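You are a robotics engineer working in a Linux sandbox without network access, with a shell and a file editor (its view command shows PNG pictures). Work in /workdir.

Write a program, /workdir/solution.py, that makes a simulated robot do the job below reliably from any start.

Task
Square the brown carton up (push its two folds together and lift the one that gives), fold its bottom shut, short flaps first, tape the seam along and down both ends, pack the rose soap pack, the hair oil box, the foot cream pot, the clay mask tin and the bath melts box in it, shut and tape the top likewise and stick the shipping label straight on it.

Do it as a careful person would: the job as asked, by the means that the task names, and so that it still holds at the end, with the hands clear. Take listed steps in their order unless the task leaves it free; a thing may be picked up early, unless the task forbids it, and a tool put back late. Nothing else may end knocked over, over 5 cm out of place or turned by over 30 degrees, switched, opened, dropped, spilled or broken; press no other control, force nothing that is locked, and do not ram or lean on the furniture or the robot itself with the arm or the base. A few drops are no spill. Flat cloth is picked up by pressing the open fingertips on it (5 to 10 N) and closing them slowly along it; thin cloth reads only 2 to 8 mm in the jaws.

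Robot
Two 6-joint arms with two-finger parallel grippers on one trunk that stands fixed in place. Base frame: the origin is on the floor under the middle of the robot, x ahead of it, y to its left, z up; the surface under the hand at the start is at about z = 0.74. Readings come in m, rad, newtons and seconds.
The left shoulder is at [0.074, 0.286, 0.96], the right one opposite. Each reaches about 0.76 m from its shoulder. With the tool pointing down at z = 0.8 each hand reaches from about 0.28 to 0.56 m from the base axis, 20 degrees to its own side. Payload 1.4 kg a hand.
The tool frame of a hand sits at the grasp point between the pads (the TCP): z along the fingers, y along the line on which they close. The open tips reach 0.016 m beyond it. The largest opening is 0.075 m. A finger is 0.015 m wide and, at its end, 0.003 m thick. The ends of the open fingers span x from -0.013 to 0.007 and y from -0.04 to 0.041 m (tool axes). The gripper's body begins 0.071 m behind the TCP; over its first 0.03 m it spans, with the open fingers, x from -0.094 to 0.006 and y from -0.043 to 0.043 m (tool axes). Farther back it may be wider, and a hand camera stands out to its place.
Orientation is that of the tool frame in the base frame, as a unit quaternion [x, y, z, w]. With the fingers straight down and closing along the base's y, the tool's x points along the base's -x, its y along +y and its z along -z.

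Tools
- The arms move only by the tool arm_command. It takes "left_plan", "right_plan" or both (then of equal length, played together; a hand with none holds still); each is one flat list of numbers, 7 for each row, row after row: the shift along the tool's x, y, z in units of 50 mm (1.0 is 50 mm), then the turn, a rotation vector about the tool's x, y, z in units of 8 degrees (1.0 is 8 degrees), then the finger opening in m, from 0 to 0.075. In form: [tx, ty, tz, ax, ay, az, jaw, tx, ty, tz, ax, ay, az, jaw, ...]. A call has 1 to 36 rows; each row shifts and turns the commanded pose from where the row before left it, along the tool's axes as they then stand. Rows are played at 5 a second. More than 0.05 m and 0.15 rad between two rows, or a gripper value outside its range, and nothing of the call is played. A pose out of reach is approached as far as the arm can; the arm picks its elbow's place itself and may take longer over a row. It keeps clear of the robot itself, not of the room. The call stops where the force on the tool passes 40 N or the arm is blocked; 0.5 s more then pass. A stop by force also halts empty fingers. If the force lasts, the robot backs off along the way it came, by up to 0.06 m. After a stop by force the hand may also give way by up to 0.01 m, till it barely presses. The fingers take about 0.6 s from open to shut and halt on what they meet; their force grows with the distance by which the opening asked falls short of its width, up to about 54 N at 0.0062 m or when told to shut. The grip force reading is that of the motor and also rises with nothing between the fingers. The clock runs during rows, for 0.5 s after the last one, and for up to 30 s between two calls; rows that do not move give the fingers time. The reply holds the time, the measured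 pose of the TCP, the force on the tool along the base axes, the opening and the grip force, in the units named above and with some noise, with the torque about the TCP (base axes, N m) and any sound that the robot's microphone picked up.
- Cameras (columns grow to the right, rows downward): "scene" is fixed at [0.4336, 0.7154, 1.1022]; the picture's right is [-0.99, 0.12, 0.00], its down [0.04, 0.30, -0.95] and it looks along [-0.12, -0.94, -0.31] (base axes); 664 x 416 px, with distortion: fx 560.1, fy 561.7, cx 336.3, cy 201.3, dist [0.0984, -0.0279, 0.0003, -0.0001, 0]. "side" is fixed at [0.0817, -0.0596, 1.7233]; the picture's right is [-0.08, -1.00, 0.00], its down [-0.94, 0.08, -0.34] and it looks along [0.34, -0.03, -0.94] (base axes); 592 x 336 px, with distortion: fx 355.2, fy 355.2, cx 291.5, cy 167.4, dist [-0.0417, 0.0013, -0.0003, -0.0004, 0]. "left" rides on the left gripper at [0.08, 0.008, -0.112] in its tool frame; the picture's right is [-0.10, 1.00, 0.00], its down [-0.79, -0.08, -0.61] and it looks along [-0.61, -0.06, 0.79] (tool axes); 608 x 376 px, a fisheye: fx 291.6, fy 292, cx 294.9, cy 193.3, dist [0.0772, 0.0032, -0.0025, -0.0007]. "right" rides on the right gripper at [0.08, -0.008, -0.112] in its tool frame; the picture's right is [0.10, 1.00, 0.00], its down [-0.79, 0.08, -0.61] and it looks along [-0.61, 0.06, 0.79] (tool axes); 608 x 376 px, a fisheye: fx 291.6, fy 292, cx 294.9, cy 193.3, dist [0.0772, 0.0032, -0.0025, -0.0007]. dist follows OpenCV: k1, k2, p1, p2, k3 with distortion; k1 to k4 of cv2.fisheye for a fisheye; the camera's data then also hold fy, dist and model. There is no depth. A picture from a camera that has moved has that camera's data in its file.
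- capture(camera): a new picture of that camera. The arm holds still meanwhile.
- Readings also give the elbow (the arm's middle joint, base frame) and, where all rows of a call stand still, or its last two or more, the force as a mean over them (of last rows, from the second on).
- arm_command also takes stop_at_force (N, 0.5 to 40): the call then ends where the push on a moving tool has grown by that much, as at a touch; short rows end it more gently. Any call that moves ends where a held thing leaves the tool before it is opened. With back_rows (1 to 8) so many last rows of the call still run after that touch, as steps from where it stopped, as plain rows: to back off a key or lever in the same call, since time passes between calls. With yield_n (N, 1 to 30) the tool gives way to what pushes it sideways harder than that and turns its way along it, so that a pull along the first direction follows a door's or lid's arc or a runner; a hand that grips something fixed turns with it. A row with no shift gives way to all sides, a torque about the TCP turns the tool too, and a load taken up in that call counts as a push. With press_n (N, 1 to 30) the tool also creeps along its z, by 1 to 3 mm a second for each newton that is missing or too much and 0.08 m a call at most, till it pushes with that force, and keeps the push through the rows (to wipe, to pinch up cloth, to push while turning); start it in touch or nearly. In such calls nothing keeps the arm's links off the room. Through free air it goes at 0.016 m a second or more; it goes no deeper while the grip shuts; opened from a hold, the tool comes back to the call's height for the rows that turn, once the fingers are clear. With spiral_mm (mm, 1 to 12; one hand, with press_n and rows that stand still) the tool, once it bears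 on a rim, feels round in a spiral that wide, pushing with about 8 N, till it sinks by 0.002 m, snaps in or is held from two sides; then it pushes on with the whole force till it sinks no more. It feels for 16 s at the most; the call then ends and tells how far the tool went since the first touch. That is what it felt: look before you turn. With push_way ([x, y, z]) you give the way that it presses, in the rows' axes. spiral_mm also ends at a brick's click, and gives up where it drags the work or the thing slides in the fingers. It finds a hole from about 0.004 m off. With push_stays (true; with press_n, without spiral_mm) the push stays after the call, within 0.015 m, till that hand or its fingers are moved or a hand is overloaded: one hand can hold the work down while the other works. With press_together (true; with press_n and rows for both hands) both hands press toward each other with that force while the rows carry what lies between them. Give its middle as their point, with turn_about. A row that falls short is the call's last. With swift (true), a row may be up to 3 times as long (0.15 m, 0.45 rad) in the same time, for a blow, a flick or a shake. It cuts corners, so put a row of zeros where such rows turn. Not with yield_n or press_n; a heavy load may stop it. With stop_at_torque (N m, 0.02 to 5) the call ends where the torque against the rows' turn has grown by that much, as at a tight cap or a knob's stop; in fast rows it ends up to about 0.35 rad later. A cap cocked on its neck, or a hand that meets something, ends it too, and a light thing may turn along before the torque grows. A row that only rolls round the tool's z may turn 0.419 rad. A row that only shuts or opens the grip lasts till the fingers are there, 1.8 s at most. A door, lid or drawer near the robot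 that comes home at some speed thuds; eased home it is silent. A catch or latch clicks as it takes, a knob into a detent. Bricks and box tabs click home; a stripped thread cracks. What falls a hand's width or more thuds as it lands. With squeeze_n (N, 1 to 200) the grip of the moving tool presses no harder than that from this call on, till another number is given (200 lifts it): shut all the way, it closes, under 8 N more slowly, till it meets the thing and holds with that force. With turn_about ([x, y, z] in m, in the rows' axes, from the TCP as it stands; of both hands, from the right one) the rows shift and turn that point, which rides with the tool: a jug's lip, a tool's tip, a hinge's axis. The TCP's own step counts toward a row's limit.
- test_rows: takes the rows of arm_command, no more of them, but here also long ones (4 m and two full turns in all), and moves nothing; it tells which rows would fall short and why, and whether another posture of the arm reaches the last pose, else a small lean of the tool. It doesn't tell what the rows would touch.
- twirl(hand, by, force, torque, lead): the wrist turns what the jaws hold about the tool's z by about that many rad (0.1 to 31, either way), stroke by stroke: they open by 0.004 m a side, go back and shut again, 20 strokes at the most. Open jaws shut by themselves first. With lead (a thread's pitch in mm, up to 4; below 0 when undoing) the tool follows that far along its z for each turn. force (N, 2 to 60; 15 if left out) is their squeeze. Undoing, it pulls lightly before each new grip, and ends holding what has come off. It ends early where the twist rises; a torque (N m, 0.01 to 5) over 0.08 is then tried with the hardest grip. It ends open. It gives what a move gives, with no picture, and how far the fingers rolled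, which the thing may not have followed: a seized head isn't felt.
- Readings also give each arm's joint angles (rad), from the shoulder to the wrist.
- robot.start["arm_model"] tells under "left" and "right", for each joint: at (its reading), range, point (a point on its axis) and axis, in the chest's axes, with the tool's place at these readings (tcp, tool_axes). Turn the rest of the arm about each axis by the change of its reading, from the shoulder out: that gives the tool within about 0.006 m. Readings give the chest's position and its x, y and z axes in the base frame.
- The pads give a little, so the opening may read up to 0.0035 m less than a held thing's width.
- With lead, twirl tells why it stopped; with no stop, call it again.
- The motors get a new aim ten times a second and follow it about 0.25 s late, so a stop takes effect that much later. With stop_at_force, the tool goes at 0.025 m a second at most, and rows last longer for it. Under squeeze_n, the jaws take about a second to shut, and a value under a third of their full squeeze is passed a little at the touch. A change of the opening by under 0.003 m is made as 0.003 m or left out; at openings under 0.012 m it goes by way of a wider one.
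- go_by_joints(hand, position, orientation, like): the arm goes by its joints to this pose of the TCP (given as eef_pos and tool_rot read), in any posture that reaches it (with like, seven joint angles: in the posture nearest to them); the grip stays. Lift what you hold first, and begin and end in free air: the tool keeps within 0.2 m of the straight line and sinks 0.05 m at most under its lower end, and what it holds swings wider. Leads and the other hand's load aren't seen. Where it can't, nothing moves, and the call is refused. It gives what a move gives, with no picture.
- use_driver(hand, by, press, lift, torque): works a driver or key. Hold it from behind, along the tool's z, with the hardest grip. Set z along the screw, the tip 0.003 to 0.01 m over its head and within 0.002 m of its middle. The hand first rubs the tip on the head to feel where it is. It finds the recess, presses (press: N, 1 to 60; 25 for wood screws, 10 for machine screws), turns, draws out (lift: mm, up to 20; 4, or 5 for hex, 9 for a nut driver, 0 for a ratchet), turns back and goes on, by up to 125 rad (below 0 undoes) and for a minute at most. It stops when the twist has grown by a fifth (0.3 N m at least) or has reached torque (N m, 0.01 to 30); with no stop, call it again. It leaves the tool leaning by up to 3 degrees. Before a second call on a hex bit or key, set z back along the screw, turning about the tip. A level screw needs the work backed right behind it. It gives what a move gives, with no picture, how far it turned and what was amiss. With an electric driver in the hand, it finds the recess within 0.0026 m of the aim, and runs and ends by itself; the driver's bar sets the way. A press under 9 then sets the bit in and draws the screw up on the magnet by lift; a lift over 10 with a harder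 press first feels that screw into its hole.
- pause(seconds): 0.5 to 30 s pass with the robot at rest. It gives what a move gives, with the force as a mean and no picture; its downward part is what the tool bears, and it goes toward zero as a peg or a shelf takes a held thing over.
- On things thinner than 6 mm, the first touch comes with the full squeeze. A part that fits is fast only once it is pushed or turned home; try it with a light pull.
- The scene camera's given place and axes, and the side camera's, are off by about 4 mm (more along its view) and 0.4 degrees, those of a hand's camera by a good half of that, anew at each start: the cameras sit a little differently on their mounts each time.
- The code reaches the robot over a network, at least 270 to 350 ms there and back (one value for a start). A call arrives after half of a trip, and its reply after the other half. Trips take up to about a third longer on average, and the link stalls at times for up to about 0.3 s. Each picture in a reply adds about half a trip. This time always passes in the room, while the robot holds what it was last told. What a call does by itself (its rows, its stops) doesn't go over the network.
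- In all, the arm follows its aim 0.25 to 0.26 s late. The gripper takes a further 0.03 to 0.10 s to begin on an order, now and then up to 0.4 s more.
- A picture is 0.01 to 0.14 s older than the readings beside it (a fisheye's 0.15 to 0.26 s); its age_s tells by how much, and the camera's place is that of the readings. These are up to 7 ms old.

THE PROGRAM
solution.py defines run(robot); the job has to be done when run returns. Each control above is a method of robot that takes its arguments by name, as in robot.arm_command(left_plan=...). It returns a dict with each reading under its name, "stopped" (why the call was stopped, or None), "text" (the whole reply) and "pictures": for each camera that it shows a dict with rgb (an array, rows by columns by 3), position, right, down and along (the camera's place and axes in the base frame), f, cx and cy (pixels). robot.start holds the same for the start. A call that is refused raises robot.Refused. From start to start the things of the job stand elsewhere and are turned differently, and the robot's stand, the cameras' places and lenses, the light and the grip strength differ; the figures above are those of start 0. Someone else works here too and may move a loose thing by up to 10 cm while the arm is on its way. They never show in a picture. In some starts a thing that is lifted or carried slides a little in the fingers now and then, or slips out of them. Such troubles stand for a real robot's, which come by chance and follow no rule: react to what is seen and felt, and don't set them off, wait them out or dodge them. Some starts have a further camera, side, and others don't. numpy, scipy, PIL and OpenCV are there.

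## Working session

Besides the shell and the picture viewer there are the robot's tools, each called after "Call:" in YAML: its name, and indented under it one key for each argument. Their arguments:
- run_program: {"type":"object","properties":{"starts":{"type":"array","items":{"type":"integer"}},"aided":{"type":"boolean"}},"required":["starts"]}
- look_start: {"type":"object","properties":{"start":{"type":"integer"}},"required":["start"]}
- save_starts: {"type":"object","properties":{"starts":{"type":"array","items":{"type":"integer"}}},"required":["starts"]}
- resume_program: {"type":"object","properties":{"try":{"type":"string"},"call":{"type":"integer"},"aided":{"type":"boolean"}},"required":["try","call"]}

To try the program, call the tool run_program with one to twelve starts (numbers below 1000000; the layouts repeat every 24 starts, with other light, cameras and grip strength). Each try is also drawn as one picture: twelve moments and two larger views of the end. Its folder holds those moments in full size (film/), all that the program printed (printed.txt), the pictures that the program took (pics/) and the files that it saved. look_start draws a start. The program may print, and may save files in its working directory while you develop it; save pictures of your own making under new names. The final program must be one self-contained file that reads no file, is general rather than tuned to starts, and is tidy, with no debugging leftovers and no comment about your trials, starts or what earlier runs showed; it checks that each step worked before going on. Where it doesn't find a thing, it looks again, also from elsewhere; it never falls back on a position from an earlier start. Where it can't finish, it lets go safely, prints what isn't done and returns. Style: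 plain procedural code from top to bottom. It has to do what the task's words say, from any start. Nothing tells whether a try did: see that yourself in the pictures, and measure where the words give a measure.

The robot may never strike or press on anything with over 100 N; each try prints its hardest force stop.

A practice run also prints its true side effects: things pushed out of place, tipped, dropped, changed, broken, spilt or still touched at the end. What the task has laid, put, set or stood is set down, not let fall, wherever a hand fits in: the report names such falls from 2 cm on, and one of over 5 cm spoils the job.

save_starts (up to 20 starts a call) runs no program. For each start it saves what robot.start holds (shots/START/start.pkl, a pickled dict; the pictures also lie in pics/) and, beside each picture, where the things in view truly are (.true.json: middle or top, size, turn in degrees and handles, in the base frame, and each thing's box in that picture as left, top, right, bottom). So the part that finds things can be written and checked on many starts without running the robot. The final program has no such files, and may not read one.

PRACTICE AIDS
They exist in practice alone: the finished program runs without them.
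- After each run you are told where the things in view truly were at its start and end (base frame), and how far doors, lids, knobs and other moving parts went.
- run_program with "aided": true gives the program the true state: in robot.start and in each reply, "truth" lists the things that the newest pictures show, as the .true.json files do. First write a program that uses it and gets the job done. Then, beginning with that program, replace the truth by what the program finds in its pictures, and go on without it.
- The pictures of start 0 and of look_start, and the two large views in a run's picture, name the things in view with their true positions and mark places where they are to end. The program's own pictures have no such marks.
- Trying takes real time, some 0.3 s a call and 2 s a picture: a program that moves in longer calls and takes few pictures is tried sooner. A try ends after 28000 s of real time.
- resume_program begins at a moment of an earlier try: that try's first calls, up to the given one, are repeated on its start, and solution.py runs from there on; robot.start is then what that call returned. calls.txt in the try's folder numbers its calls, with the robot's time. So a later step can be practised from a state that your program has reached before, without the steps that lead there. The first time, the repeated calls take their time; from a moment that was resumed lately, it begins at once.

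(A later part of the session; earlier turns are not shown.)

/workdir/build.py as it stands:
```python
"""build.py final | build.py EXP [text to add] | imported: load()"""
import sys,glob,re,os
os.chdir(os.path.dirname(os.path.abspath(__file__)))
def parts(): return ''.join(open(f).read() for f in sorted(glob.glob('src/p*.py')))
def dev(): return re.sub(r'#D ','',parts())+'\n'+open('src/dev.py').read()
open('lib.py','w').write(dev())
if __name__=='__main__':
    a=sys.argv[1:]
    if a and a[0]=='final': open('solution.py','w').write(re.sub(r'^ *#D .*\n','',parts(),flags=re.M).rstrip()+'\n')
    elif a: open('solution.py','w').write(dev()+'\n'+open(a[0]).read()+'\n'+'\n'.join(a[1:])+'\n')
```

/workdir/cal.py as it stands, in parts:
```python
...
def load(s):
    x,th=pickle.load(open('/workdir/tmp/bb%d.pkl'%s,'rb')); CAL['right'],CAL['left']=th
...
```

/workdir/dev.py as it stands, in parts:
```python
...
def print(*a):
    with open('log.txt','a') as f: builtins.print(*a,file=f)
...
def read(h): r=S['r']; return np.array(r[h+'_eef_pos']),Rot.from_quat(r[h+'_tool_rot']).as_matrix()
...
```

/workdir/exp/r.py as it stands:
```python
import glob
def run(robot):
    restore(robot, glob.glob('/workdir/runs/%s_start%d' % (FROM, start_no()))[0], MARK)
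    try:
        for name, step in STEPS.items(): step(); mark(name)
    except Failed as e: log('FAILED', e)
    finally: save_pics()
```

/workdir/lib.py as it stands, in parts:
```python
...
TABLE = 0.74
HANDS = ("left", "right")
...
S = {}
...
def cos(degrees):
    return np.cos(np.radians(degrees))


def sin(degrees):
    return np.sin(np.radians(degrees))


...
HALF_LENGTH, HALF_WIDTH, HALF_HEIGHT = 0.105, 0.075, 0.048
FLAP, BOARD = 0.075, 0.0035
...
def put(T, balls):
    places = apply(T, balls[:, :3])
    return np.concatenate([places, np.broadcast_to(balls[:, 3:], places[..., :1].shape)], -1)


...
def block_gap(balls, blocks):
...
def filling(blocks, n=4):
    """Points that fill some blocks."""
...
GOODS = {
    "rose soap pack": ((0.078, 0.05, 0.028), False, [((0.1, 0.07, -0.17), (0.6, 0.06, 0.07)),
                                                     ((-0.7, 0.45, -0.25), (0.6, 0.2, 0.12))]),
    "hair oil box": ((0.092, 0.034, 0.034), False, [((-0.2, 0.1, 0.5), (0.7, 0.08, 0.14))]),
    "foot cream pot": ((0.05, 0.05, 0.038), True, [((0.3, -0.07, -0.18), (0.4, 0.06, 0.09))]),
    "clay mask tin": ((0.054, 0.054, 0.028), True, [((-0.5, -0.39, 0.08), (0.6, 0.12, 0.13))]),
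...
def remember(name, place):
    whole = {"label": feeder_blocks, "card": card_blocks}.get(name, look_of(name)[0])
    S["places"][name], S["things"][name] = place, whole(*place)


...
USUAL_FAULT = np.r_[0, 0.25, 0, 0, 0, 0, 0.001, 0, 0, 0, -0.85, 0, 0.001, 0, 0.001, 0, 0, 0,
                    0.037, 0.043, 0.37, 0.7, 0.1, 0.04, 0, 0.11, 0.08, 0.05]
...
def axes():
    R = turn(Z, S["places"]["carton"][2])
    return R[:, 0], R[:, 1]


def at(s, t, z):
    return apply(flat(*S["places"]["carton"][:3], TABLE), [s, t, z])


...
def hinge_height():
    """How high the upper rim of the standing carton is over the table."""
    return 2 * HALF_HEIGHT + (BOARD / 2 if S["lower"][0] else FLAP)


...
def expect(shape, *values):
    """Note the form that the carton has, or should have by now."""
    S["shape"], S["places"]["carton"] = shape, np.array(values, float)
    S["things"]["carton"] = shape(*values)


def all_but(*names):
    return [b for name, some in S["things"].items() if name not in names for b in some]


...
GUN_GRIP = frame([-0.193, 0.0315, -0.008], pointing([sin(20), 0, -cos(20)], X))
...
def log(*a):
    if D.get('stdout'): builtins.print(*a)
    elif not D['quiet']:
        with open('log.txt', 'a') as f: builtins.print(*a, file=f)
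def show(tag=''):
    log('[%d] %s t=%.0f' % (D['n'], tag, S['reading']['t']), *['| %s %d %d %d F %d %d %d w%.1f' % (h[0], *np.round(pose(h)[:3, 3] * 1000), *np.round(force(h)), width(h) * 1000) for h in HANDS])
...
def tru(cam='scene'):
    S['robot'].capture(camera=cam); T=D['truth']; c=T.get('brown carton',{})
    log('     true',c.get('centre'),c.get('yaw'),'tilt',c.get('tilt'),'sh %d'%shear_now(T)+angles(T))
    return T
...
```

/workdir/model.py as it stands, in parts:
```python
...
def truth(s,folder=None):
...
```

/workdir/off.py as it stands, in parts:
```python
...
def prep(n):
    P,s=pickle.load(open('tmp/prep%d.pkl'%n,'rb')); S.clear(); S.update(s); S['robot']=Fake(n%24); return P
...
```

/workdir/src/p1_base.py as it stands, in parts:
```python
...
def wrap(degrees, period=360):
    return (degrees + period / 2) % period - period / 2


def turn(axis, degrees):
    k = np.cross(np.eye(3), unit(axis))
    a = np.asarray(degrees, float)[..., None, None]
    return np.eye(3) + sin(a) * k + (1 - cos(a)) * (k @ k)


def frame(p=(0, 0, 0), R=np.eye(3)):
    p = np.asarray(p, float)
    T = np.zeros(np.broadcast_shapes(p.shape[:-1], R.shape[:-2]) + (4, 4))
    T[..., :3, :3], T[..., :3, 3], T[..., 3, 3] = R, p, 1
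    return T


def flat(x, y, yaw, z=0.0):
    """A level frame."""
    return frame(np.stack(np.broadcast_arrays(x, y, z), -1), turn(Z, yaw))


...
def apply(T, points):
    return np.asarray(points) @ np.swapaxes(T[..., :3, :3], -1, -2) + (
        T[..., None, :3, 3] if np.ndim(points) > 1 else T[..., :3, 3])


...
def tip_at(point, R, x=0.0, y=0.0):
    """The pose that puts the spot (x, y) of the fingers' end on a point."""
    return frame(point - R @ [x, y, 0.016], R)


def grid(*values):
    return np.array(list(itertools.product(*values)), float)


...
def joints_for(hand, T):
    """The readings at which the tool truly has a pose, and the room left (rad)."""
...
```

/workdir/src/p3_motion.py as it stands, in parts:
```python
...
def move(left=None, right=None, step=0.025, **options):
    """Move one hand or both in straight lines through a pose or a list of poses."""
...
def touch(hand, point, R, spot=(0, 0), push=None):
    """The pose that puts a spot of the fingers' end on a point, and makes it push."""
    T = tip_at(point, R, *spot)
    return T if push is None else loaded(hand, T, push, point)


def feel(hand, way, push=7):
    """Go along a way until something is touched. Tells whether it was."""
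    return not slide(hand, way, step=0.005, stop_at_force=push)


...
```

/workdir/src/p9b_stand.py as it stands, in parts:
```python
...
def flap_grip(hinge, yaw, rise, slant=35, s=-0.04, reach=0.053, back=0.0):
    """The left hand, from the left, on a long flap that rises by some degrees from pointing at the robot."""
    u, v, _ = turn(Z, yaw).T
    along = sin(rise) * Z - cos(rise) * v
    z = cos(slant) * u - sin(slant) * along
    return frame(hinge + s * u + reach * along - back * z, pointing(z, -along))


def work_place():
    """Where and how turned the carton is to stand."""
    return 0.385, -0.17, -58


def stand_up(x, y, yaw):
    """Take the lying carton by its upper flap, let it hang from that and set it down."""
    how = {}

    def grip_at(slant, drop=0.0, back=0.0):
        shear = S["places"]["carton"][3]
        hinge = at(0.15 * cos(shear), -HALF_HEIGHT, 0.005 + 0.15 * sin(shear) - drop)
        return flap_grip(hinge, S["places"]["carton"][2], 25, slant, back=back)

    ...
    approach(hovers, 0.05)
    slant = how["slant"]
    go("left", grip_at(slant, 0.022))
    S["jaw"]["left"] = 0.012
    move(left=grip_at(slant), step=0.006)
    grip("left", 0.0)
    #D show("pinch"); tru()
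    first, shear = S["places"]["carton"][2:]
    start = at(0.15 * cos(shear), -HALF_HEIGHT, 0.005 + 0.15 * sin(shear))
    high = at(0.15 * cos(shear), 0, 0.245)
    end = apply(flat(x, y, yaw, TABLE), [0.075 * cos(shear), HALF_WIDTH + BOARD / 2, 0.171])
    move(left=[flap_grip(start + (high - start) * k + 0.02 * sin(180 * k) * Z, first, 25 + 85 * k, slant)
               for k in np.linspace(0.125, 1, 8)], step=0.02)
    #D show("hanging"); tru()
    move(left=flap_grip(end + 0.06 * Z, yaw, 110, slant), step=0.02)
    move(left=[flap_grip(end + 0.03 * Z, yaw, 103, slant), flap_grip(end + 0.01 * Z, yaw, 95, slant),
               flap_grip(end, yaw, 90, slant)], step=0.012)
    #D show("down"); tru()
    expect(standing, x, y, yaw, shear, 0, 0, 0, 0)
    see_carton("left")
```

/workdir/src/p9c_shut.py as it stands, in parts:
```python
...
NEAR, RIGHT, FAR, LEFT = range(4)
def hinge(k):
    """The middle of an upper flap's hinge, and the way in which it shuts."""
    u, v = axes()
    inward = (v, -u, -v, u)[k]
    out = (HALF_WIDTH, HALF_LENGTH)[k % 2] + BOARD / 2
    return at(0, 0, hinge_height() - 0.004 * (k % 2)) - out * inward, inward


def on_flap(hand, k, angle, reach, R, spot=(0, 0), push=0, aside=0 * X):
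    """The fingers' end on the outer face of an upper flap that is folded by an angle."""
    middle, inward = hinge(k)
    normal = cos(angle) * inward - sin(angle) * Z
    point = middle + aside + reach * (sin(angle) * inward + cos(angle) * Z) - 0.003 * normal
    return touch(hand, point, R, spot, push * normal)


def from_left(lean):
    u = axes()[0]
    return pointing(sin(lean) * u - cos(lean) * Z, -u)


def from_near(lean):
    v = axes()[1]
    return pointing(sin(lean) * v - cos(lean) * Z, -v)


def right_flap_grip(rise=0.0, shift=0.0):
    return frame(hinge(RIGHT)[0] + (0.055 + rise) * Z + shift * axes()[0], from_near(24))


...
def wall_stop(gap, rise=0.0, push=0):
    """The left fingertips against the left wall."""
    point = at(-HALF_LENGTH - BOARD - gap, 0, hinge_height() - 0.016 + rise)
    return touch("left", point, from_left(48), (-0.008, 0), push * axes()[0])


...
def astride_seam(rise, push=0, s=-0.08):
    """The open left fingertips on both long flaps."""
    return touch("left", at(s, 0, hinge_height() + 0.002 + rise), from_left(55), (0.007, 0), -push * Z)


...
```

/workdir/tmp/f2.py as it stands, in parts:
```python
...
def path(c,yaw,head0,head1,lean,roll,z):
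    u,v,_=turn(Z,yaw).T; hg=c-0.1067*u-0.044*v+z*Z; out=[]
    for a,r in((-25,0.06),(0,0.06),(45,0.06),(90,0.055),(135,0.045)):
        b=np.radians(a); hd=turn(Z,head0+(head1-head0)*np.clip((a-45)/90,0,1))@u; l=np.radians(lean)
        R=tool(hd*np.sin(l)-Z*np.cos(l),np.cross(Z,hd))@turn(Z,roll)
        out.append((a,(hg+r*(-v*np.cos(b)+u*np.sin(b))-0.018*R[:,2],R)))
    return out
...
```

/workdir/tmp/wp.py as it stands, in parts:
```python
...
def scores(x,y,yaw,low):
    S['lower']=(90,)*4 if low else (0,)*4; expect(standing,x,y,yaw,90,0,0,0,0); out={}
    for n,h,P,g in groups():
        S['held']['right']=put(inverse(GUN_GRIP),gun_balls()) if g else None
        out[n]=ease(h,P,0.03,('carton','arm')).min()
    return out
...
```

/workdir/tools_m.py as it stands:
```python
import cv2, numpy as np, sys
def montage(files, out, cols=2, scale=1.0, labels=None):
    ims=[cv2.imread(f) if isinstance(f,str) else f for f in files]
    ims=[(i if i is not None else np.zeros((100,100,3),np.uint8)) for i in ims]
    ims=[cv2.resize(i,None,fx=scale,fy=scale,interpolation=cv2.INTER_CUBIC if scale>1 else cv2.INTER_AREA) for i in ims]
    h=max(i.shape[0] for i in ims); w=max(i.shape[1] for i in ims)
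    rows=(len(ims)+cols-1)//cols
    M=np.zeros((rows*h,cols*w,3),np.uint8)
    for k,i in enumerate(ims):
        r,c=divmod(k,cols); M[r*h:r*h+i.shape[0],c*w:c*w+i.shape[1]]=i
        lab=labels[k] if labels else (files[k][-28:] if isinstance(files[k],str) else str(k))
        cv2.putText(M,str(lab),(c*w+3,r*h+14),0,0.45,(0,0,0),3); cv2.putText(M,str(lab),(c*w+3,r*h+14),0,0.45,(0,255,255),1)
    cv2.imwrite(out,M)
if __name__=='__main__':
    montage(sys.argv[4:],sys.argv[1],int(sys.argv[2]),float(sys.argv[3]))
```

```bash
cd /workdir; cat src/p5_fit.py; cat off.py | head -80; cat sh2.py; cat model.py | head -60
```

```text
# ------------------------------------------------- fitting shapes to pictures

def prism(corners):
    """Face normals, edges and the two faces at each edge of a unit prism."""
    n = len(corners)
    ring = np.c_[corners, np.zeros(n)]
    middles = (ring + np.roll(ring, -1, 0)) / 2
    normals = np.vstack([middles / (middles ** 2).sum(1)[:, None], Z, -Z])
    edges, faces = [], []
    for k in range(n):
        a, b = ring[k], ring[(k + 1) % n]
        edges += [(a + Z, b + Z), (a - Z, b - Z), (a - Z, a + Z)]
        faces += [(k, n), (k, n + 1), (k, (k - 1) % n)]
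    return normals, np.array(edges), np.array(faces)


PRISMS = {False: prism(np.array([[1, 1], [-1, 1], [-1, -1], [1, -1]])),
          True: prism(1.005 * np.c_[cos(np.arange(20) * 18), sin(np.arange(20) * 18)])}


def crosses(eye, ends, shape):
    """Which of the lines from the eye to the ends pass through a block."""
    T, half, is_round = shape
    normals = PRISMS[is_round][0] / np.maximum(half - 0.0005, 0.0002) @ T[:3, :3].T
    rate = (ends - eye) @ normals.T + 1e-12
    t = (1 - normals @ (eye - T[:3, 3])) / rate
    enter, leave = np.where(rate < 0, t, 0).max(1), np.where(rate > 0, t, 1).min(1)
    return enter < leave


def in_view(pic, points):
    """Pixels of points, and whether they are in the picture and not behind the robot."""
    pixels = project(pic, points)
    column, row = np.moveaxis(np.round(pixels).astype(int), -1, 0)
    rows, columns = pic["free"].shape
    inside = (column > 2) & (column < columns - 3) & (row > 2) & (row < rows - 3)
    inside &= unit(points - pic["eye"]) @ pic["T"][:3, 2] > (0.4 if pic["name"] in HANDS else 0.7)
    column, row = column * inside, row * inside
    return (row, column), inside & (pic["free"][row, column] > 0)


def edge_marks(pic, blocks, cover):
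    """Marks along the edges that should show: their block, place on it and direction."""
    marks = []
    for k, (T, half, is_round) in enumerate(blocks):
        normals, edges, faces = PRISMS[is_round]
        eye = apply(inverse(T), pic["eye"])
        facing = (normals @ (eye / half) > 1)[faces].sum(1)
        sharp = (half.min() > 0.005) & ~(is_round & (faces[:, 1] < len(normals) - 2))
        spacing = max(0.007, 9 * np.linalg.norm(eye) / pic["f"])
        for a, b in edges[(facing == 1) | (facing == 2) & sharp] * half:
            length = np.linalg.norm(b - a)
            n = int(length / spacing + 0.5) or int(is_round and length > 0.003)
            marks += [[k, *(a + (b - a) * (i + 0.5) / n), *(b - a) / length] for i in range(n)]
    marks = np.array(marks).reshape(-1, 7)
    points = mark_points(blocks, marks)
    rays = unit(points - pic["eye"])
    keep = in_view(pic, points)[1]
    for k, shape in enumerate(blocks):
        keep &= (marks[:, 0] == k) | ~crosses(pic["eye"], points + 0.02 * rays, shape)
    for shape in cover:
        keep &= ~crosses(pic["eye"], points - 0.002 * rays, shape)
    return marks[keep]


def mark_points(blocks, marks, along=0.0):
    T = np.array([shape[0] for shape in blocks])[marks[:, 0].astype(int)]
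    return np.einsum("nij,nj->ni", T[:, :3, :3], marks[:, 1:4] + along * marks[:, 4:]) + T[:, :3, 3]


def find_edges(pic, blocks, marks, reach):
    """For each mark the best edge within reach pixels: its pixel, normal and weight."""
    at = project(pic, mark_points(blocks, marks))
    along = unit(project(pic, mark_points(blocks, marks, 0.001)) - at)
    normal = along[:, ::-1] * [1, -1]
    offsets = np.arange(-reach - 1.5, reach + 1.6, 0.5)
    spots = (at[:, None, None] + offsets[:, None, None] * normal[:, None, None]
             + np.arange(-2, 3)[:, None] * along[:, None, None])
    maps = np.float32(spots.reshape(len(at), -1, 2))
    tone = cv2.remap(pic["tone"], maps, None, cv2.INTER_LINEAR).reshape(len(at), -1, 5, 3).mean(2)
    free = cv2.remap(pic["free"], maps, None, cv2.INTER_NEAREST).reshape(len(at), -1, 5).min(2)
    change = np.linalg.norm((tone[:, 4:] - tone[:, :-4]) * [0.5, 2.2, 1.3], axis=2)
    change *= free[:, 4:] * free[:, :-4]
    before, here, after = change[:, :-2], change[:, 1:-1], change[:, 2:]
    offsets = offsets[3:-3]
    score = (np.minimum(here, 0.3) ** 0.7 * (here >= before) * (here > after)
             * np.exp(-0.85 * (offsets / reach) ** 2))
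    best = np.arange(len(at)), score.argmax(1)
    fine = 0.25 * (after - before)[best] / np.maximum((2 * here - after - before)[best], 1e-6)
    weight = np.clip((here[best] - 0.03) / 0.08, 0, 1) * (score[best] > 0)
    return at + normal * (offsets[best[1]] + np.clip(fine, -1, 1))[:, None], normal, weight


def robust_step(misses, v, prior, spread, weights, scale):
    """One Gauss-Newton step that pays little heed to misses well over scale."""
    now = misses(v)
    slopes = np.array([(misses(v + d) - now) * 1000 for d in np.diag(spread) / 1000]).T
    step = np.zeros(len(v))
    for _ in range(6):
        w = weights / (1 + ((now + slopes @ step) / scale) ** 2) / (2.5 * scale) ** 2
        normal = slopes.T @ (slopes * w[:, None]) + np.eye(len(v))
        step = -np.linalg.solve(normal, slopes.T @ (now * w) + (v - prior) / spread)
    return v + step * spread, now + slopes @ step, spread * np.diag(np.linalg.inv(normal)) ** 0.5


def sightings(pics, blocks, cover, reach):
    found = []
    for k, pic in enumerate(pics):
        marks = edge_marks(pic, blocks, cover)
        if len(marks):
            found.append((k, marks, *find_edges(pic, blocks, marks, reach)))
    return found


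def edge_misses(pics, frames, blocks, found):
    return np.concatenate([
        ((project(pics[k], mark_points(blocks, marks), frames[k]) - pixels) * normals).sum(1)
        for k, marks, pixels, normals, _ in found])


def fit(pics, shape, guess, spread, cover=(), reaches=(8, 5, 3, 2.5)):
    """Fit shape(*values) to the edges. Gives the values, the share of edges met and the doubt."""
    v, spread = np.array(guess, float), np.array(spread, float)
    frames = [pic["T"] for pic in pics]
    for reach in reaches:
        found = sightings(pics, shape(*v), cover, reach)
        if not found:
            return v, 0.0, spread
        weights = np.concatenate([each[-1] for each in found])
        v, left, doubt = robust_step(lambda w: edge_misses(pics, frames, shape(*w), found),
                                     v, np.array(guess), spread, weights, 0.3 * reach)
    return v, (weights * (np.abs(left) < 1.4)).sum() / (len(weights) + 10), doubt


def balance(pics):
    """Take each camera's white from the bare table, which is less red than the carton on it."""
    spots = grid(np.arange(0.3, 0.64, 0.01), np.arange(-0.6, 0.15, 0.01), [TABLE])
    for name in {pic["name"] for pic in pics}:
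        tones = np.vstack([pic["tone"][row[seen], column[seen]] for pic in pics
                           for (row, column), seen in [in_view(pic, spots)] if pic["name"] == name])
        reds = np.arange(-0.3, 0.5, 0.005)[:, None]
        wood, carton = (np.abs(tones[:, 1] - reds - more) < 0.025 for more in (0, 0.115))
        tones = tones[wood[np.argmax(wood.sum(1) * carton.sum(1))]]
        S["white"][name] = np.median(tones[tones[:, 0] > np.percentile(tones[:, 0], 40)], 0)


def likeness(pic, colours):
    """How much each pixel is like one of some colours (mean tone, spread)."""
    tone = pic["tone"] - np.float32(S["white"][pic["name"]])
    return np.max([np.exp(-0.5 * (((tone - np.float32(mean)) / np.float32(spread)) ** 2).sum(2))
                   for mean, spread in colours], 0)


def filling(blocks, n=4):
    """Points that fill some blocks."""
    points = []
    for T, half, is_round in blocks:
        cube = grid(*[np.linspace(-0.85, 0.85, n) if size > 0.006 else [0] for size in half])
        if is_round:
            cube = cube[np.hypot(cube[:, 0], cube[:, 1]) < 0.95]
        points.append(apply(T, cube * half))
    return np.vstack(points)


def colour_scores(pics, maps, points):
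    """For each set of points (sets, points, 3), how well it lies on its colour."""
    total, count = 0.0, 0.15 * points.shape[1]
    for pic, like in zip(pics, maps):
        pixels, seen = in_view(pic, points)
        total, count = total + (like[pixels] * seen).sum(1), count + seen.sum(1)
    return total / count


def search(pics, parts, places, steps, count=1):
    """The level places (x, y, yaw) at which parts (points, colours, weight) show best."""
    maps = [[likeness(pic, colours) for pic in pics] for _, colours, _ in parts]

    def scores_of(some):
        frames = flat(*some.T)
        return np.prod([(colour_scores(pics, like, apply(frames, points)) + 0.01) ** weight
                        for (points, _, weight), like in zip(parts, maps)], 0)

    places = np.array(places, float)
    scores, found = scores_of(places), []
    while len(found) < count and scores.max() > -1:
        best = places[scores.argmax()]
        scores[np.linalg.norm((places - best) * [1, 1, 0.001], axis=1) < 0.07] = -1
        for part in (0.5, 0.25, 0.125):
            near = best + part * grid(*[(-d, 0, d) if d else (0,) for d in steps])
            values = scores_of(near)
            best = near[values.argmax()]
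        found.append((best, values.max()))
    return found


import sys,glob; sys.path[:0]=['/workdir','/workdir/tmp']
import lib; from lib import *; from fake import Fake; import model; from tools_m import montage
D['stdout']=1
def loadrun(k):
    d=sorted(glob.glob('runs/%s*'%k))[-1]; P,s=pickle.load(open(d+'/pics.pkl','rb')); n=int(d.split('start')[1]); S.clear(); S.update(s); S['shape']=globals().get(S.get('shape')); S['robot']=Fake(n%24); S['fault']=dict.fromkeys(HANDS,USUAL_FAULT) if k.startswith('045') else S['fault']; return [develop(p) for p in P],n
def overlay(pic,blocks,cover=(),s=1,im=None):
    if im is None: im=cv2.resize(pic['rgb'][:,:,::-1],None,fx=s,fy=s,interpolation=cv2.INTER_CUBIC); e=cv2.resize(cv2.morphologyEx(pic['free'],cv2.MORPH_GRADIENT,np.ones((2,2))),im.shape[1::-1]); im[e>0]=(255,255,0)
    m=edge_marks(pic,blocks,cover)
    for p in (project(pic,mark_points(blocks,m))+0.5)*s-0.5: cv2.circle(im,tuple(np.round(p*8).astype(int).tolist()),10,(0,0,255),-1,cv2.LINE_AA,3)
    return im
def prep(n):
    P,s=pickle.load(open('tmp/prep%d.pkl'%n,'rb')); S.clear(); S.update(s); S['robot']=Fake(n%24); return P
def crops(pics,c,B,k,w=140,h=110,s=2,cover=()):
    sc=[in_view(p,c+grid([-.04,0,.04],[-.04,.04],[0]))[1].mean()**3/np.linalg.norm(p['eye']-c) for p in pics]; out=[]
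    for i in np.argsort(sc)[::-1][:k]:
        p=pics[i]; x,y=project(p,c[None])[0].astype(int); x0=np.clip(x-w,0,p['rgb'].shape[1]-2*w); y0=np.clip(y-h,0,p['rgb'].shape[0]-2*h); out.append(overlay(p,B,cover,s=s)[s*y0:s*(y0+2*h),s*x0:s*(x0+2*w)])
    return out
def ortho(pics,z=TABLE,x=(0.1,0.95),y=(-0.8,0.6),r=0.0025):
    xs=np.arange(x[1],x[0],-r); ys=np.arange(y[1],y[0],-r); P=np.stack([*np.meshgrid(xs,ys,indexing='ij'),np.full((len(xs),len(ys)),z)],-1); st=[]
    for p in pics:
        (a,b),s=in_view(p,P); im=p['rgb'][a,b].astype(np.float32); im[~s]=np.nan; st.append(im)
    import warnings; warnings.simplefilter('ignore'); im=np.nan_to_num(np.nanmedian(st,0))[:,:,::-1].astype(np.uint8).copy()
    for v in np.arange(0.1,1,0.1): cv2.line(im,(0,int((x[1]-v)/r)),(12,int((x[1]-v)/r)),(0,0,255))
    return im
import sys,pickle,subprocess,numpy as np,os,glob
from tools_m import montage
a=sys.argv[1:]; d=sorted(glob.glob('runs/%s*'%a[0]))[-1] if a[0]!='-' else sorted(glob.glob('runs/*'))[-1]
P=pickle.load(open(d+'/pics.pkl','rb'))[0]; cols=int(a[1]); sc=float(a[2])
if len(a)>3:
    k=a[3].split(','); rng=[[int(v) for v in x.split('-')] for x in k if x[0].isdigit()]; nm=[x for x in k if not x[0].isdigit()]
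    P=[p for p in P if (not nm or p['name'] in nm) and (not rng or any(r[0]<=p['n']<=r[-1] for r in rng))]
print(len(P))
montage([np.clip(255*(p['rgb'][:,:,::-1]/255.)**0.85,0,255).astype(np.uint8) for p in P],'tmp/a.png',cols,sc,[p['tag'] for p in P])
import numpy as np, cv2, json
from geo import *
def truth(s,folder=None):
    T={}
    for c in ['scene','side','left','right']:
        try: d=json.load(open('shots/%d/pics/000_%s.true.json'%(s,c)))
        except: continue
        for t in d['things']: T[t['name']]=t
    if 'brown carton' not in T:
        t=T['brown carton inside']; a=np.radians(t['yaw']); T['brown carton']=dict(centre=[t['top'][0]-0.042*np.sin(a),t['top'][1]+0.042*np.cos(a),0.742],yaw=t['yaw'])
    return T
def flat_edges(c,yaw):
    a=np.radians(yaw); u=np.array([np.cos(a),np.sin(a),0]); v=np.array([-u[1],u[0],0]); c=np.array([c[0],c[1],0])
    P=lambda s,t,z:c+s*u+t*v+[0,0,z]
    zl=lambda s:0.7475+(s+0.105)/0.15*0.005 if s<0.045 else 0.7525
    poly=[(-0.105,-0.119),(0.042,-0.119),(0.045,-0.046),(0.048,-0.123),(0.255,-0.123),(0.255,0.123),(0.048,0.123),(0.045,0.046),(0.042,0.119),(-0.105,0.119)]
    pts=[P(s,t,zl(s)) for s,t in poly]
    return [(pts[i],pts[(i+1)%len(pts)]) for i in range(len(pts))]
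def box_edges(c,size,yaw,round_=False):
    a=np.radians(yaw); u=np.array([np.cos(a),np.sin(a),0]); v=np.array([-u[1],u[0],0]); c=np.array(c)
    if round_: pts=[c+size[0]/2*(np.cos(t)*u+np.sin(t)*v)+[0,0,size[2]/2] for t in np.linspace(0,2*np.pi,13)[:-1]]
    else: pts=[c+i*size[0]/2*u+j*size[1]/2*v+[0,0,size[2]/2] for i,j in((1,1),(1,-1),(-1,-1),(-1,1))]
    return [(pts[i],pts[(i+1)%len(pts)]) for i in range(len(pts))]
def all_edges(T):
    E=flat_edges(T['brown carton']['centre'],T['brown carton']['yaw'])
    for n in ['rose soap pack','hair oil box','foot cream pot','clay mask tin','bath melts box','shipping label']:
        if n in T: E+=box_edges(T[n]['centre'],T[n]['size'],T[n]['yaw'],n[:4] in('foot','clay'))
    return E
def draw(c,E,im=None,col=(0,0,255),s=1):
    if im is None: im=cv2.resize(c['rgb'][:,:,::-1],None,fx=s,fy=s,interpolation=cv2.INTER_CUBIC)
    for a,b in E:
        P=np.linspace(a,b,8)
        if ((P-c['position'])@c['along']).min()<0.01: continue
        uv=(project(c,P)+0.5)*s-0.5
        cv2.polylines(im,[np.round(uv*8).astype(np.int32)],False,col,1,cv2.LINE_AA,3)
    return im
```

```bash
cd /workdir; ls tmp/prep*.pkl | wc -l; ls tmp | head -80 | tr '\n' ' '; python3 - <<'E'
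import sys; sys.path.insert(0,'/workdir')
from off import *
for n in range(24):
    T=model.truth(n); c=T['brown carton']
    g=[(k.split()[1][:3],*np.round(np.array(T[k]['centre'][:2])*100).astype(int)) for k in list(GOODS)+['shipping label'] if k in T]
    gun=[k for k in T if 'gun' in k or 'disp' in k]
    print(n,np.round(np.array(c['centre'][:2])*100).astype(int),round(c['yaw']),' '.join('%s %d,%d'%x for x in g),[np.round(np.array(T[k]['centre'][:2])*100).astype(int).tolist() for k in gun[:1]])
print(T.keys())
E
python3 tmp/wp.py
```

```text
6
F.pkl a.png b.png ba0.pkl ba3.pkl ba6.pkl bb0.pkl bb3.pkl bb6.pkl c1.py c2.py c3.py c4.py c5.py col.py design.py f1.py f2.py fake.py fit.py fit2.py free0.pkl free17.pkl free20.pkl free23.pkl free3.pkl free6.pkl g.py g2.py kp.py lay.py m0.png m1.png m2.png o.py o003.png o008.png o013.png o022.png o026.png o031.png o040.png o045.png o1 poses.pkl prep.py prep0.pkl prep17.pkl prep20.pkl prep23.pkl prep3.pkl prep6.pkl t.py t1.py v.py var.json wp.py wq.py 0 [ 36 -18] -65 soa 28,17 oil 35,13 cre 27,-1 mas 46,-1 mel 57,-18 lab 46,18 []
1 [ 48 -18] -90 soa 41,12 oil 56,18 cre 39,1 mas 55,3 mel 73,-14 lab 66,9 []
2 [ 42 -21] -89 soa 38,9 oil 39,-3 cre 46,-5 mas 58,-5 mel 66,-17 lab 49,10 []
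3 [ 38 -10] -90 soa 26,20 oil 39,24 cre 35,14 mas 45,6 mel 54,4 lab 52,18 []
4 [ 42 -26] -90 soa 32,7 oil 45,6 cre 31,-4 mas 44,-10 mel 68,-5 lab 54,2 []
5 [ 48 -20] -90 soa 36,13 oil 49,8 cre 34,3 mas 43,-2 mel 54,-6 lab 59,6 []
6 [ 52 -16] -90 soa 44,17 oil 54,18 cre 40,-2 mas 54,6 mel 42,8 lab 64,12 []
7 [ 43 -19] -77 soa 34,16 oil 48,1 cre 37,-2 mas 29,-4 mel 62,5 lab 43,18 []
8 [ 46 -11] -82 soa 32,18 oil 42,21 cre 33,7 mas 46,8 mel 71,14 lab 51,23 []
9 [ 48 -16] -90 soa 38,20 oil 63,1 cre 36,5 mas 46,4 mel 54,0 lab 59,12 []
10 [ 42 -16] -90 soa 35,18 oil 42,14 cre 29,5 mas 44,2 mel 59,-12 lab 54,12 []
11 [ 44 -17] -72 soa 30,18 oil 32,9 cre 35,1 mas 44,12 mel 58,-4 lab 58,14 []
12 [ 42 -18] -81 soa 33,14 oil 47,9 cre 32,1 mas 49,1 mel 63,-6 lab 58,13 []
13 [ 32 -26] -90 soa 24,9 oil 36,10 cre 40,-11 mas 24,0 mel 58,-6 lab 44,2 []
14 [ 38 -18] -89 soa 29,12 oil 40,20 cre 47,-3 mas 32,2 mel 57,-5 lab 51,14 []
15 [ 32 -16] -90 soa 22,16 oil 34,20 cre 20,3 mas 28,5 mel 50,-14 lab 44,12 []
16 [ 45 -11] -93 soa 33,24 oil 44,25 cre 36,5 mas 49,5 mel 66,-3 lab 54,17 []
17 [ 31 -26] -98 soa 30,-3 oil 37,9 cre 22,3 mas 37,-12 mel 50,-19 lab 46,-5 []
18 [ 42 -26] -90 soa 30,7 oil 41,6 cre 30,-8 mas 42,-2 mel 61,-16 lab 54,2 []
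19 [ 46 -26] -90 soa 35,1 oil 56,4 cre 36,-9 mas 55,-9 mel 66,-24 lab 66,-1 []
20 [ 46 -14] -70 soa 45,7 oil 44,17 cre 34,15 mas 41,25 mel 60,5 lab 57,21 []
21 [42 -6] -90 soa 28,24 oil 37,32 cre 38,22 mas 38,12 mel 61,4 lab 54,22 []
22 [ 43 -28] -79 soa 39,1 oil 48,6 cre 34,-7 mas 51,-8 mel 60,-12 lab 55,3 []
23 [ 52 -24] -106 soa 39,1 oil 52,7 cre 37,-11 mas 51,-5 mel 65,-11 lab 62,3 []
dict_keys(['brown carton', 'rose soap pack', 'brown carton inside', 'hair oil box', 'foot cream pot', 'clay mask tin', 'bath melts box', 'shipping label', 'purple face cloth', 'brown carton back bottom flap', 'brown carton right bottom flap', 'brown carton front bottom flap', 'brown carton left bottom flap', 'brown carton back wall', 'brown carton right wall', 'brown carton left wall'])
low 0 yaw -45
   0.34   -8 near      0 rfold     2 rfold    -1 chord   -12 chord 
   0.38  -26 rfold   -27 rfold   -21 rfold   -20 rfold   -32 rfold 
   0.42  -47 rfold   -36 rfold   -31 rfold   -29 rfold   -36 lid   
   0.46  -79 rfold   -70 rfold   -64 rfold   -63 rfold   -65 lid   
   0.5 -113 rfold  -104 rfold   -98 rfold   -97 rfold  -100 rfold 
low 0 yaw -55
   0.34   -8 far       4 near      4 near      4 near    -13 lid   
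   0.38  -14 rfold    -5 rfold    -3 rfold   -12 lid     -41 lid   
   0.42  -27 rfold   -30 rfold   -26 rfold   -43 lid     -70 lid   
   0.46  -58 rfold   -50 rfold   -53 lid     -75 lid    -101 lid   
   0.5  -92 rfold   -84 rfold   -87 lid    -108 lid    -133 lid   
low 0 yaw -65
   0.34   -9 far       3 far       7 lid     -19 lid     -49 lid   
   0.38   -8 rfold    -3 lid     -24 lid     -49 lid     -77 lid   
   0.42  -28 rfold   -38 lid     -57 lid     -81 lid    -108 lid   
   0.46  -58 lid     -73 lid     -91 lid    -114 lid    -139 lid   
   0.5  -95 lid    -109 lid    -126 lid    -147 lid    -171 lid   
low 0 yaw -75
   0.34  -20 tapeL    -8 lid     -31 lid     -57 lid     -87 lid   
   0.38  -23 lid     -41 lid     -63 lid     -88 lid    -116 lid   
   0.42  -59 lid     -76 lid     -96 lid    -120 lid    -147 lid   
   0.46  -95 lid    -111 lid    -130 lid    -153 lid    -178 lid   
   0.5 -131 lid    -147 lid    -165 lid    -186 lid    -211 lid   
low 1 yaw -45
   0.34  -82 near    -58 near    -58 near    -58 near    -58 near  
   0.38  -50 near    -50 near    -50 near    -50 near    -50 near  
   0.42  -32 far     -18 near    -18 near    -18 near    -18 near  
   0.46  -45 rfold   -35 rfold   -29 rfold   -28 rfold   -46 lid   
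   0.5  -80 rfold   -71 rfold   -65 rfold   -64 rfold   -78 lid   
low 1 yaw -55
   0.34  -80 far     -53 near    -53 near    -53 near    -53 near  
   0.38  -60 far     -31 far     -26 near    -26 near    -26 near  
   0.42  -41 far     -21 far      -5 far     -22 lid     -50 lid   
   0.46  -25 far     -14 rfold   -32 lid     -55 lid     -82 lid   
   0.5  -58 rfold   -50 rfold   -67 lid     -89 lid    -114 lid   
low 1 yaw -65
   0.34  -87 far     -50 far     -28 near    -28 near    -28 near  
   0.38  -54 far     -34 far     -16 far     -28 lid     -57 lid   
   0.42  -31 far     -20 far     -36 lid     -61 lid     -88 lid   
   0.46  -36 lid     -52 lid     -71 lid     -94 lid    -120 lid   
   0.5  -74 lid     -89 lid    -107 lid    -129 lid    -153 lid   
low 1 yaw -75
   0.34  -56 far     -40 far     -23 far     -36 lid     -66 lid   
   0.38  -29 far     -22 far     -41 lid     -68 lid     -97 lid   
   0.42  -37 lid     -55 lid     -76 lid    -100 lid    -128 lid   
   0.46  -74 lid     -91 lid    -111 lid    -134 lid    -160 lid   
   0.5 -112 lid    -128 lid    -147 lid    -169 lid    -194 lid   
```

```bash
cd /workdir; cat tmp/lay.py | head -30; python3 - <<'E'
import pickle,glob
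for f in sorted(glob.glob('/workdir/tmp/prep*.pkl')):
    P,s=pickle.load(open(f,'rb')); print(f[-8:],s.get('edge'),{k[:5]:v.round(2).tolist() for k,v in s['places'].items() if k in('carton','gun','card','label')})
E
grep -n "def lathe" -A32 steps.py | cut -c1-200
```

```text
import sys; sys.path.insert(0,'/workdir')
from model import *
from tools_m import montage
ims=[]
for s in range(24):
    T=truth(s); im=np.full((300,400,3),255,np.uint8)
    px=lambda p:(int((0.45-p[1])*340),int((0.85-p[0])*340))
    def dr(E,c):
        for a,b in E: cv2.line(im,px(a),px(b),c,1,cv2.LINE_AA)
    c=T['brown carton']; dr(flat_edges(c['centre'],c['yaw']),(0,80,160))
    for n,col in zip(['rose soap pack','hair oil box','foot cream pot','clay mask tin','bath melts box','shipping label'],[(200,0,255),(0,190,220),(120,120,120),(0,160,0),(255,0,0),(0,0,0)]):
        if n in T: dr(box_edges(T[n]['centre'],T[n]['size'],T[n]['yaw'],n[:4] in('foot','clay')),col)
    for n,t in T.items():
        if 'gun' in n: dr(box_edges(t['centre'],t['size'],t['yaw']),(160,160,0))
        if 'cloth' in n or 'towel' in n:
            if 'corners' in t: dr(list(zip(t['corners'],t['corners'][1:]+t['corners'][:1])),(200,200,200))
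    for y in(0.3,-0.3): cv2.circle(im,px((0.06,y)),4,(0,0,0),-1); cv2.circle(im,px((0.06,y)),int(0.56*340),(220,220,220),1)
    cv2.line(im,px((0.15,0.4)),px((0.15,-0.4)),(0,0,0),1)
    ims.append(im)
montage(ims,'tmp/a.png',5,1,[str(s) for s in range(24)])
rep0.pkl 0.1960000000000001 {'carto': [0.36, -0.18, -65.62], 'card': [0.66, -0.22, 9.49], 'label': [0.46, 0.18, 1.97], 'gun': [0.55, -0.53, 18.68]}
ep17.pkl 0.14400000000000004 {'carto': [0.31, -0.27, -98.32], 'card': [0.57, -0.37, -3.07], 'label': [0.46, -0.05, -15.73], 'gun': [0.49, -0.66, 9.37]}
ep20.pkl 0.29200000000000015 {'carto': [0.46, -0.15, -70.09], 'card': [0.71, -0.1, -12.6], 'label': [0.57, 0.21, 2.85], 'gun': [0.63, -0.53, 0.29]}
ep23.pkl 0.29200000000000015 {'carto': [0.52, -0.24, -106.11], 'card': [0.8, -0.21, -16.67], 'label': [0.62, 0.03, 9.48], 'gun': [0.69, -0.6, 17.07]}
rep3.pkl 0.2000000000000001 {'carto': [0.38, -0.1, -89.93], 'card': [0.67, -0.05, -8.33], 'label': [0.52, 0.18, 12.46], 'gun': [0.56, -0.45, 16.24]}
rep6.pkl 0.3440000000000002 {'carto': [0.53, -0.15, -89.9], 'card': [0.78, -0.22, 0.17], 'label': [0.64, 0.12, 0.2], 'gun': [0.71, -0.55, 10.9]}
6:def lathe(c,yaw,rho,n0,lam,F,gapl=0,gapr=0,rl=(42,25)):
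7-    R=frame(yaw,rho); u,v,w=R.T; n=turn(-u,rho+n0)@Z; l=np.radians(lam)
8-    RL=tool(u*np.cos(l)-n*np.sin(l),-n); y=turn(Z,yaw)[:,1]
9-    RR=turn(y,rl[0])@tool(y*np.tan(np.radians(rl[1]))-Z,-y)
10-    return at('left',c-(0.1085+gapl)*u,RL,[-0.008 if lam>0 else 0.007,0,0.016],F*u),at('right',c+(0.1085+gapr)*u,RR,[0.007,0.003,0.016],-F*u)
11-def high(rho): r=np.radians(rho); return 0.74+0.123*abs(np.sin(r))+0.0785*abs(np.cos(r))
12-def both(seq,**kw): return move(left=[a for a,b in seq],right=[b for a,b in seq],**kw)
13-def tube():
14-    T=look(); a,b=[A(T['brown carton %s wall'%k]['centre']) if 'brown carton %s wall'%k in T else None for k in('left','right')]
15-    if a is None or b is None:
16-        for c in('scene','left','right'):
17-            cap(c); T=S['truth']
18-            a,b=[A(T['brown carton %s wall'%k]['centre']) if 'brown carton %s wall'%k in T else o for k,o in(('left',a),('right',b))]
19-            if a is not None and b is not None: break
20-    print('   walls',a,b); return (a+b)/2,np.degrees(np.arctan2(*(b-a)[[1,0]]))
21-def pins(c,yaw,F,gap=0,rl=(45,20),ll=(45,20)):
22-    u,y,_=turn(Z,yaw).T
23-    RR=turn(y,rl[0])@tool(y*np.tan(np.radians(rl[1]))-Z,-y); RL=turn(y,-ll[0])@tool(y*np.tan(np.radians(ll[1]))-Z,-y)
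24-    return at('left',c-(0.105+gap)*u,RL,[0.007,-0.003,0.016],F*u),at('right',c+(0.103+gap)*u,RR,[0.007,0.003,0.016],-F*u)
25-def flap_pose(hinge,yaw,phi,lam=35,s=-0.04,r=0.053,back=0):
26-    u,v,_=turn(Z,yaw).T; p,l=np.radians([phi,lam]); d=-v*np.cos(p)+Z*np.sin(p)
27-    z=u*np.cos(l)-d*np.sin(l); x=-(u*np.sin(l)+d*np.cos(l))
28-    return hinge+s*u+r*d-back*z,tool(z,x)
29-def box():
30-    P={}
31-    for c in('side','scene','left','right'):
32-        cap(c); T=S['truth']
33-        for k,n in(('l','brown carton left wall'),('r','brown carton right wall'),('f','brown carton'),('b','brown carton back wall'),('i','brown carton inside')):
34-            if n in T: P[k]=T[n]
35-        if 'i' in P and ('l' in P or 'r' in P): break
36-        if 'f' in P and ('l' in P or 'r' in P): break
37-    carton(); f=P.get('f') or P['i']; yaw=f['yaw']; u=turn(Z,yaw)[:,0]
38-    c=A(P['l']['centre'])+0.105*u if 'l' in P else A(P['r']['centre'])-0.105*u
```

```bash
cd /workdir; python3 - <<'E'
import re
p='src/p3_motion.py'; s=open(p).read()
s=s.replace('''def feel(hand, way, push=7):''','''def reaching(hand, point, R, spot=(0, 0), push=None):
    """As touch, but leaning about the line of the fingertips as far as the reach asks."""
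    leans = np.arange(-40, 41)
    options = turn(R[:, 1], leans) @ R
    room = joints_for(hand, tip_at(point, options, *spot))[1]
    best = np.argmax(np.minimum(room, 0.1) - 0.001 * np.abs(leans))
    return touch(hand, point, options[best], spot, push)


def feel(hand, way, push=7):''')
open(p,'w').write(s)
p='src/p9c_shut.py'; s=open(p).read()
s=s.replace("return touch(hand, point, R, spot, push * normal)","return reaching(hand, point, R, spot, push * normal)")
s=s.replace('return touch("left", point, from_left(48)','return reaching("left", point, from_left(48)')
s=s.replace('return touch("left", at(s, 0, hinge_height() + 0.002 + rise), from_left(55), (0.007, 0), -push * Z)','return reaching("left", at(s, 0, hinge_height() + 0.002 + rise), from_left(55), (0.007, 0), -push * Z)')
s=s.replace('''def right_flap_grip(rise=0.0, shift=0.0):
    return frame(hinge(RIGHT)[0] + (0.055 + rise) * Z + shift * axes()[0], from_near(24))''','''def right_flap_grip(rise=0.0, shift=0.0):
    return reaching("right", hinge(RIGHT)[0] + (0.042 + rise) * Z + shift * axes()[0], from_near(24))''')
open(p,'w').write(s)
p='src/p9b_stand.py'; s=open(p).read()
a=s.index('def work_place'); b=s.index('def stand_up')
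s=s[:a]+'''def work_place(best_x):
    """A free place for the standing carton, near to where both hands reach it best."""
    places = grid(np.arange(0.33, 0.5, 0.01), np.arange(-0.34, -0.08, 0.01), [-66, -58, -50])
    floor = grid(np.linspace(-0.11, 0.11, 9), np.linspace(-0.08, 0.08, 7), [TABLE + 0.02], [0])
    balls = put(flat(*places.T), floor)
    crowding = np.maximum(0.025 - block_gap(balls, all_but("carton")), 0)
    overhang = np.maximum(S["edge"] - balls[..., 0].min(1) - 0.02, 0)
    cost = (((places - [best_x, -0.16, -58]) / [0.04, 0.07, 10]) ** 2).sum(1)
    return places[np.argmin(cost + (crowding / 0.008) ** 2 + (overhang / 0.008) ** 2)]


'''+s[b:]
a=s.index('    start = at(0.15 * cos(shear), -HALF'); b=s.index('    move(left=[flap_grip(end + 0.03')
s=s[:a]+'''    start = at(0.15 * cos(shear), -HALF_HEIGHT, 0.005 + 0.15 * sin(shear))
    end = apply(flat(x, y, yaw, TABLE), [0.075 * cos(shear), HALF_WIDTH + BOARD / 2, 0.171])

    def lift(part):
        high = (1 - part) * at(0.15 * cos(shear), 0, 0.245) + part * (end + 0.074 * Z)
        return [flap_grip(start + (high - start) * k + 0.02 * sin(180 * k) * Z,
                          first + (yaw - first) * part * k, 25 + 85 * k, slant)
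                for k in np.linspace(0.125, 1, 8)]

    part = next((part for part in (0, 0.35, 0.7)
                 if joints_for("left", np.array(lift(part)))[1].min() > 0.08), 1)
    move(left=lift(part), step=0.02)
    #D log("part", part); show("hanging"); tru()
    move(left=flap_grip(end + 0.06 * Z, yaw, 110, slant), step=0.02)
'''+s[b:]
open(p,'w').write(s)
E
python3 build.py
cat > tmp/lays.py <<'E'
import sys; sys.path.insert(0,"/workdir")
from off import *
prep(3)
def layout(n):
    T=model.truth(n); c=T['brown carton']; x,y=c['centre'][:2]; S['things']={}; S['places']={}; S['fault']=dict.fromkeys(HANDS,USUAL_FAULT); S['gun grip']=GUN_GRIP
    S['edge']={0:.196,17:.144,20:.292,23:.292}.get(n,x-0.18)
    for k in GOODS: remember(k,np.r_[T[k]['centre'][:2],T[k]['yaw']])
    l=T['shipping label']; remember('label',np.r_[l['centre'][:2],wrap(l['yaw']+(90 if l['size'][0]<l['size'][1] else 0),180)])
    remember('gun',np.array([x+0.185,y-0.36,10])); remember('card',np.array([S['edge']+0.45,y-0.03,0])); S['lower']=(0,)*4; expect(flat_carton,x,y,c['yaw'])
E
cat > tmp/wl.py <<'E'
from wp import *
from lays import layout
for n in range(24):
    r=[]
    for low in (0,1):
        layout(n); w=work_place((0.37,0.42)[low]); S['lower']=(0,)*4; expect(standing,*w,90,0,0,0,0)
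        P=filling(S['things']['carton'],6); g=block_gap(np.c_[P,0*P[:,0]],all_but('carton'))
        if low:
            for k in GOODS: del S['things'][k]
        del S['things']['gun']
        o=scores(*w,low); r.append('%s gap %2d %s'%(w,g*1000,' '.join('%s%d'%(k,v*1000) for k,v in o.items() if v<0.002)))
    print(n,'%-70s'%r[0],r[1])
E
cd tmp; python3 wl.py | tr -s ' '
```

```text
Traceback (most recent call last):
  File "/workdir/tmp/wl.py", line 1, in <module>
    from wp import *
  File "/workdir/tmp/wp.py", line 3, in <module>
    prep(3); S['things']={}; S['gun grip']=GUN_GRIP; S['fault']=dict.fromkeys(HANDS,USUAL_FAULT)
    ~~~~^^^
  File "/workdir/off.py", line 12, in prep
    P,s=pickle.load(open('tmp/prep%d.pkl'%n,'rb')); S.clear(); S.update(s); S['robot']=Fake(n%24); return P
                    ~~~~^^^^^^^^^^^^^^^^^^^^^^^^^
FileNotFoundError: [Errno 2] No such file or directory: 'tmp/prep3.pkl'
```

```bash
cd /workdir; time python3 tmp/wl.py | tr -s ' '
```

```text
0 [ 0.37 -0.16 -58. ] gap 50 [ 0.41 -0.18 -58. ] gap 27 far0 lid-15
1 [ 0.4 -0.17 -58. ] gap 34 lid-23 [ 0.42 -0.16 -58. ] gap 28 far-3 lid-13
2 [ 0.35 -0.22 -58. ] gap 26 lid-12 [ 0.42 -0.23 -58. ] gap 33 lid-50
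3 [ 0.37 -0.16 -58. ] gap 91 [ 0.42 -0.16 -58. ] gap 73 far-3 lid-13
4 [ 0.35 -0.2 -58. ] gap 27 lid0 [ 0.38 -0.25 -58. ] gap 26 far-7 near-15 lid-31
5 [ 0.4 -0.21 -58. ] gap 43 lid-44 [ 0.42 -0.21 -58. ] gap 37 lid-39
6 [ 0.44 -0.18 -66. ] gap 31 press0 lid-92 [ 0.45 -0.18 -58. ] gap 30 lid-48
7 [ 0.37 -0.21 -58. ] gap 37 lid-21 [ 0.42 -0.18 -58. ] gap 25 lid-23
8 [ 0.39 -0.16 -58. ] gap 100 lid-11 [ 0.42 -0.16 -58. ] gap 96 far-3 lid-13
9 [ 0.4 -0.16 -58. ] gap 64 lid-19 [ 0.42 -0.16 -58. ] gap 56 far-3 lid-13
10 [ 0.37 -0.16 -58. ] gap 50 [ 0.42 -0.17 -58. ] gap 39 far0 lid-18
11 [ 0.37 -0.17 -58. ] gap 33 lid0 [ 0.42 -0.16 -58. ] gap 50 far-3 lid-13
12 [ 0.37 -0.16 -58. ] gap 40 [ 0.42 -0.16 -58. ] gap 43 far-3 lid-13
13 [ 0.33 -0.23 -58. ] gap 26 lid-4 [ 0.44 -0.27 -58. ] gap 25 far-1 lid-89
14 [ 0.37 -0.16 -58. ] gap 46 [ 0.41 -0.17 -58. ] gap 27 far-2 lid-10
15 [ 0.36 -0.17 -58. ] gap 30 [ 0.4 -0.23 -58. ] gap 27 far-1 lid-34
16 [ 0.38 -0.16 -58. ] gap 67 lid-3 [ 0.42 -0.16 -58. ] gap 74 far-3 lid-13
17 [ 0.39 -0.29 -58. ] gap 26 chord-9 lid-83 [ 0.4 -0.29 -58. ] gap 28 far0 lid-71
18 [ 0.38 -0.21 -58. ] gap 27 lid-28 [ 0.42 -0.21 -58. ] gap 36 lid-39
19 [ 0.38 -0.26 -58. ] gap 26 chord-1 lid-58 [ 0.43 -0.23 -58. ] gap 26 lid-58
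20 [ 0.4 -0.16 -58. ] gap 73 lid-19 [ 0.42 -0.16 -58. ] gap 68 far-3 lid-13
21 [ 0.37 -0.16 -58. ] gap 88 [ 0.42 -0.16 -58. ] gap 62 far-3 lid-13
22 [ 0.38 -0.23 -58. ] gap 26 lid-40 [ 0.43 -0.2 -58. ] gap 26 lid-42
23 [ 0.41 -0.27 -58. ] gap 28 chord-6 lid-85 [ 0.44 -0.25 -58. ] gap 26 lid-77
real	0m15.242s
user	0m15.226s
sys	0m0.198s
```

```bash
cd /workdir; python3 build.py exp/r.py "FROM='059';MARK='square';STEPS=dict(stand=lambda:stand_up(*work_place(0.37)),sq=lambda:(S.update(busy=['left']),grip_right_flap(),square_by_flaps(),S.update(busy=[])),short=fold_short_flaps,long=fold_long_flaps,hold=hold_seam)"
```

```text
(no output)
```

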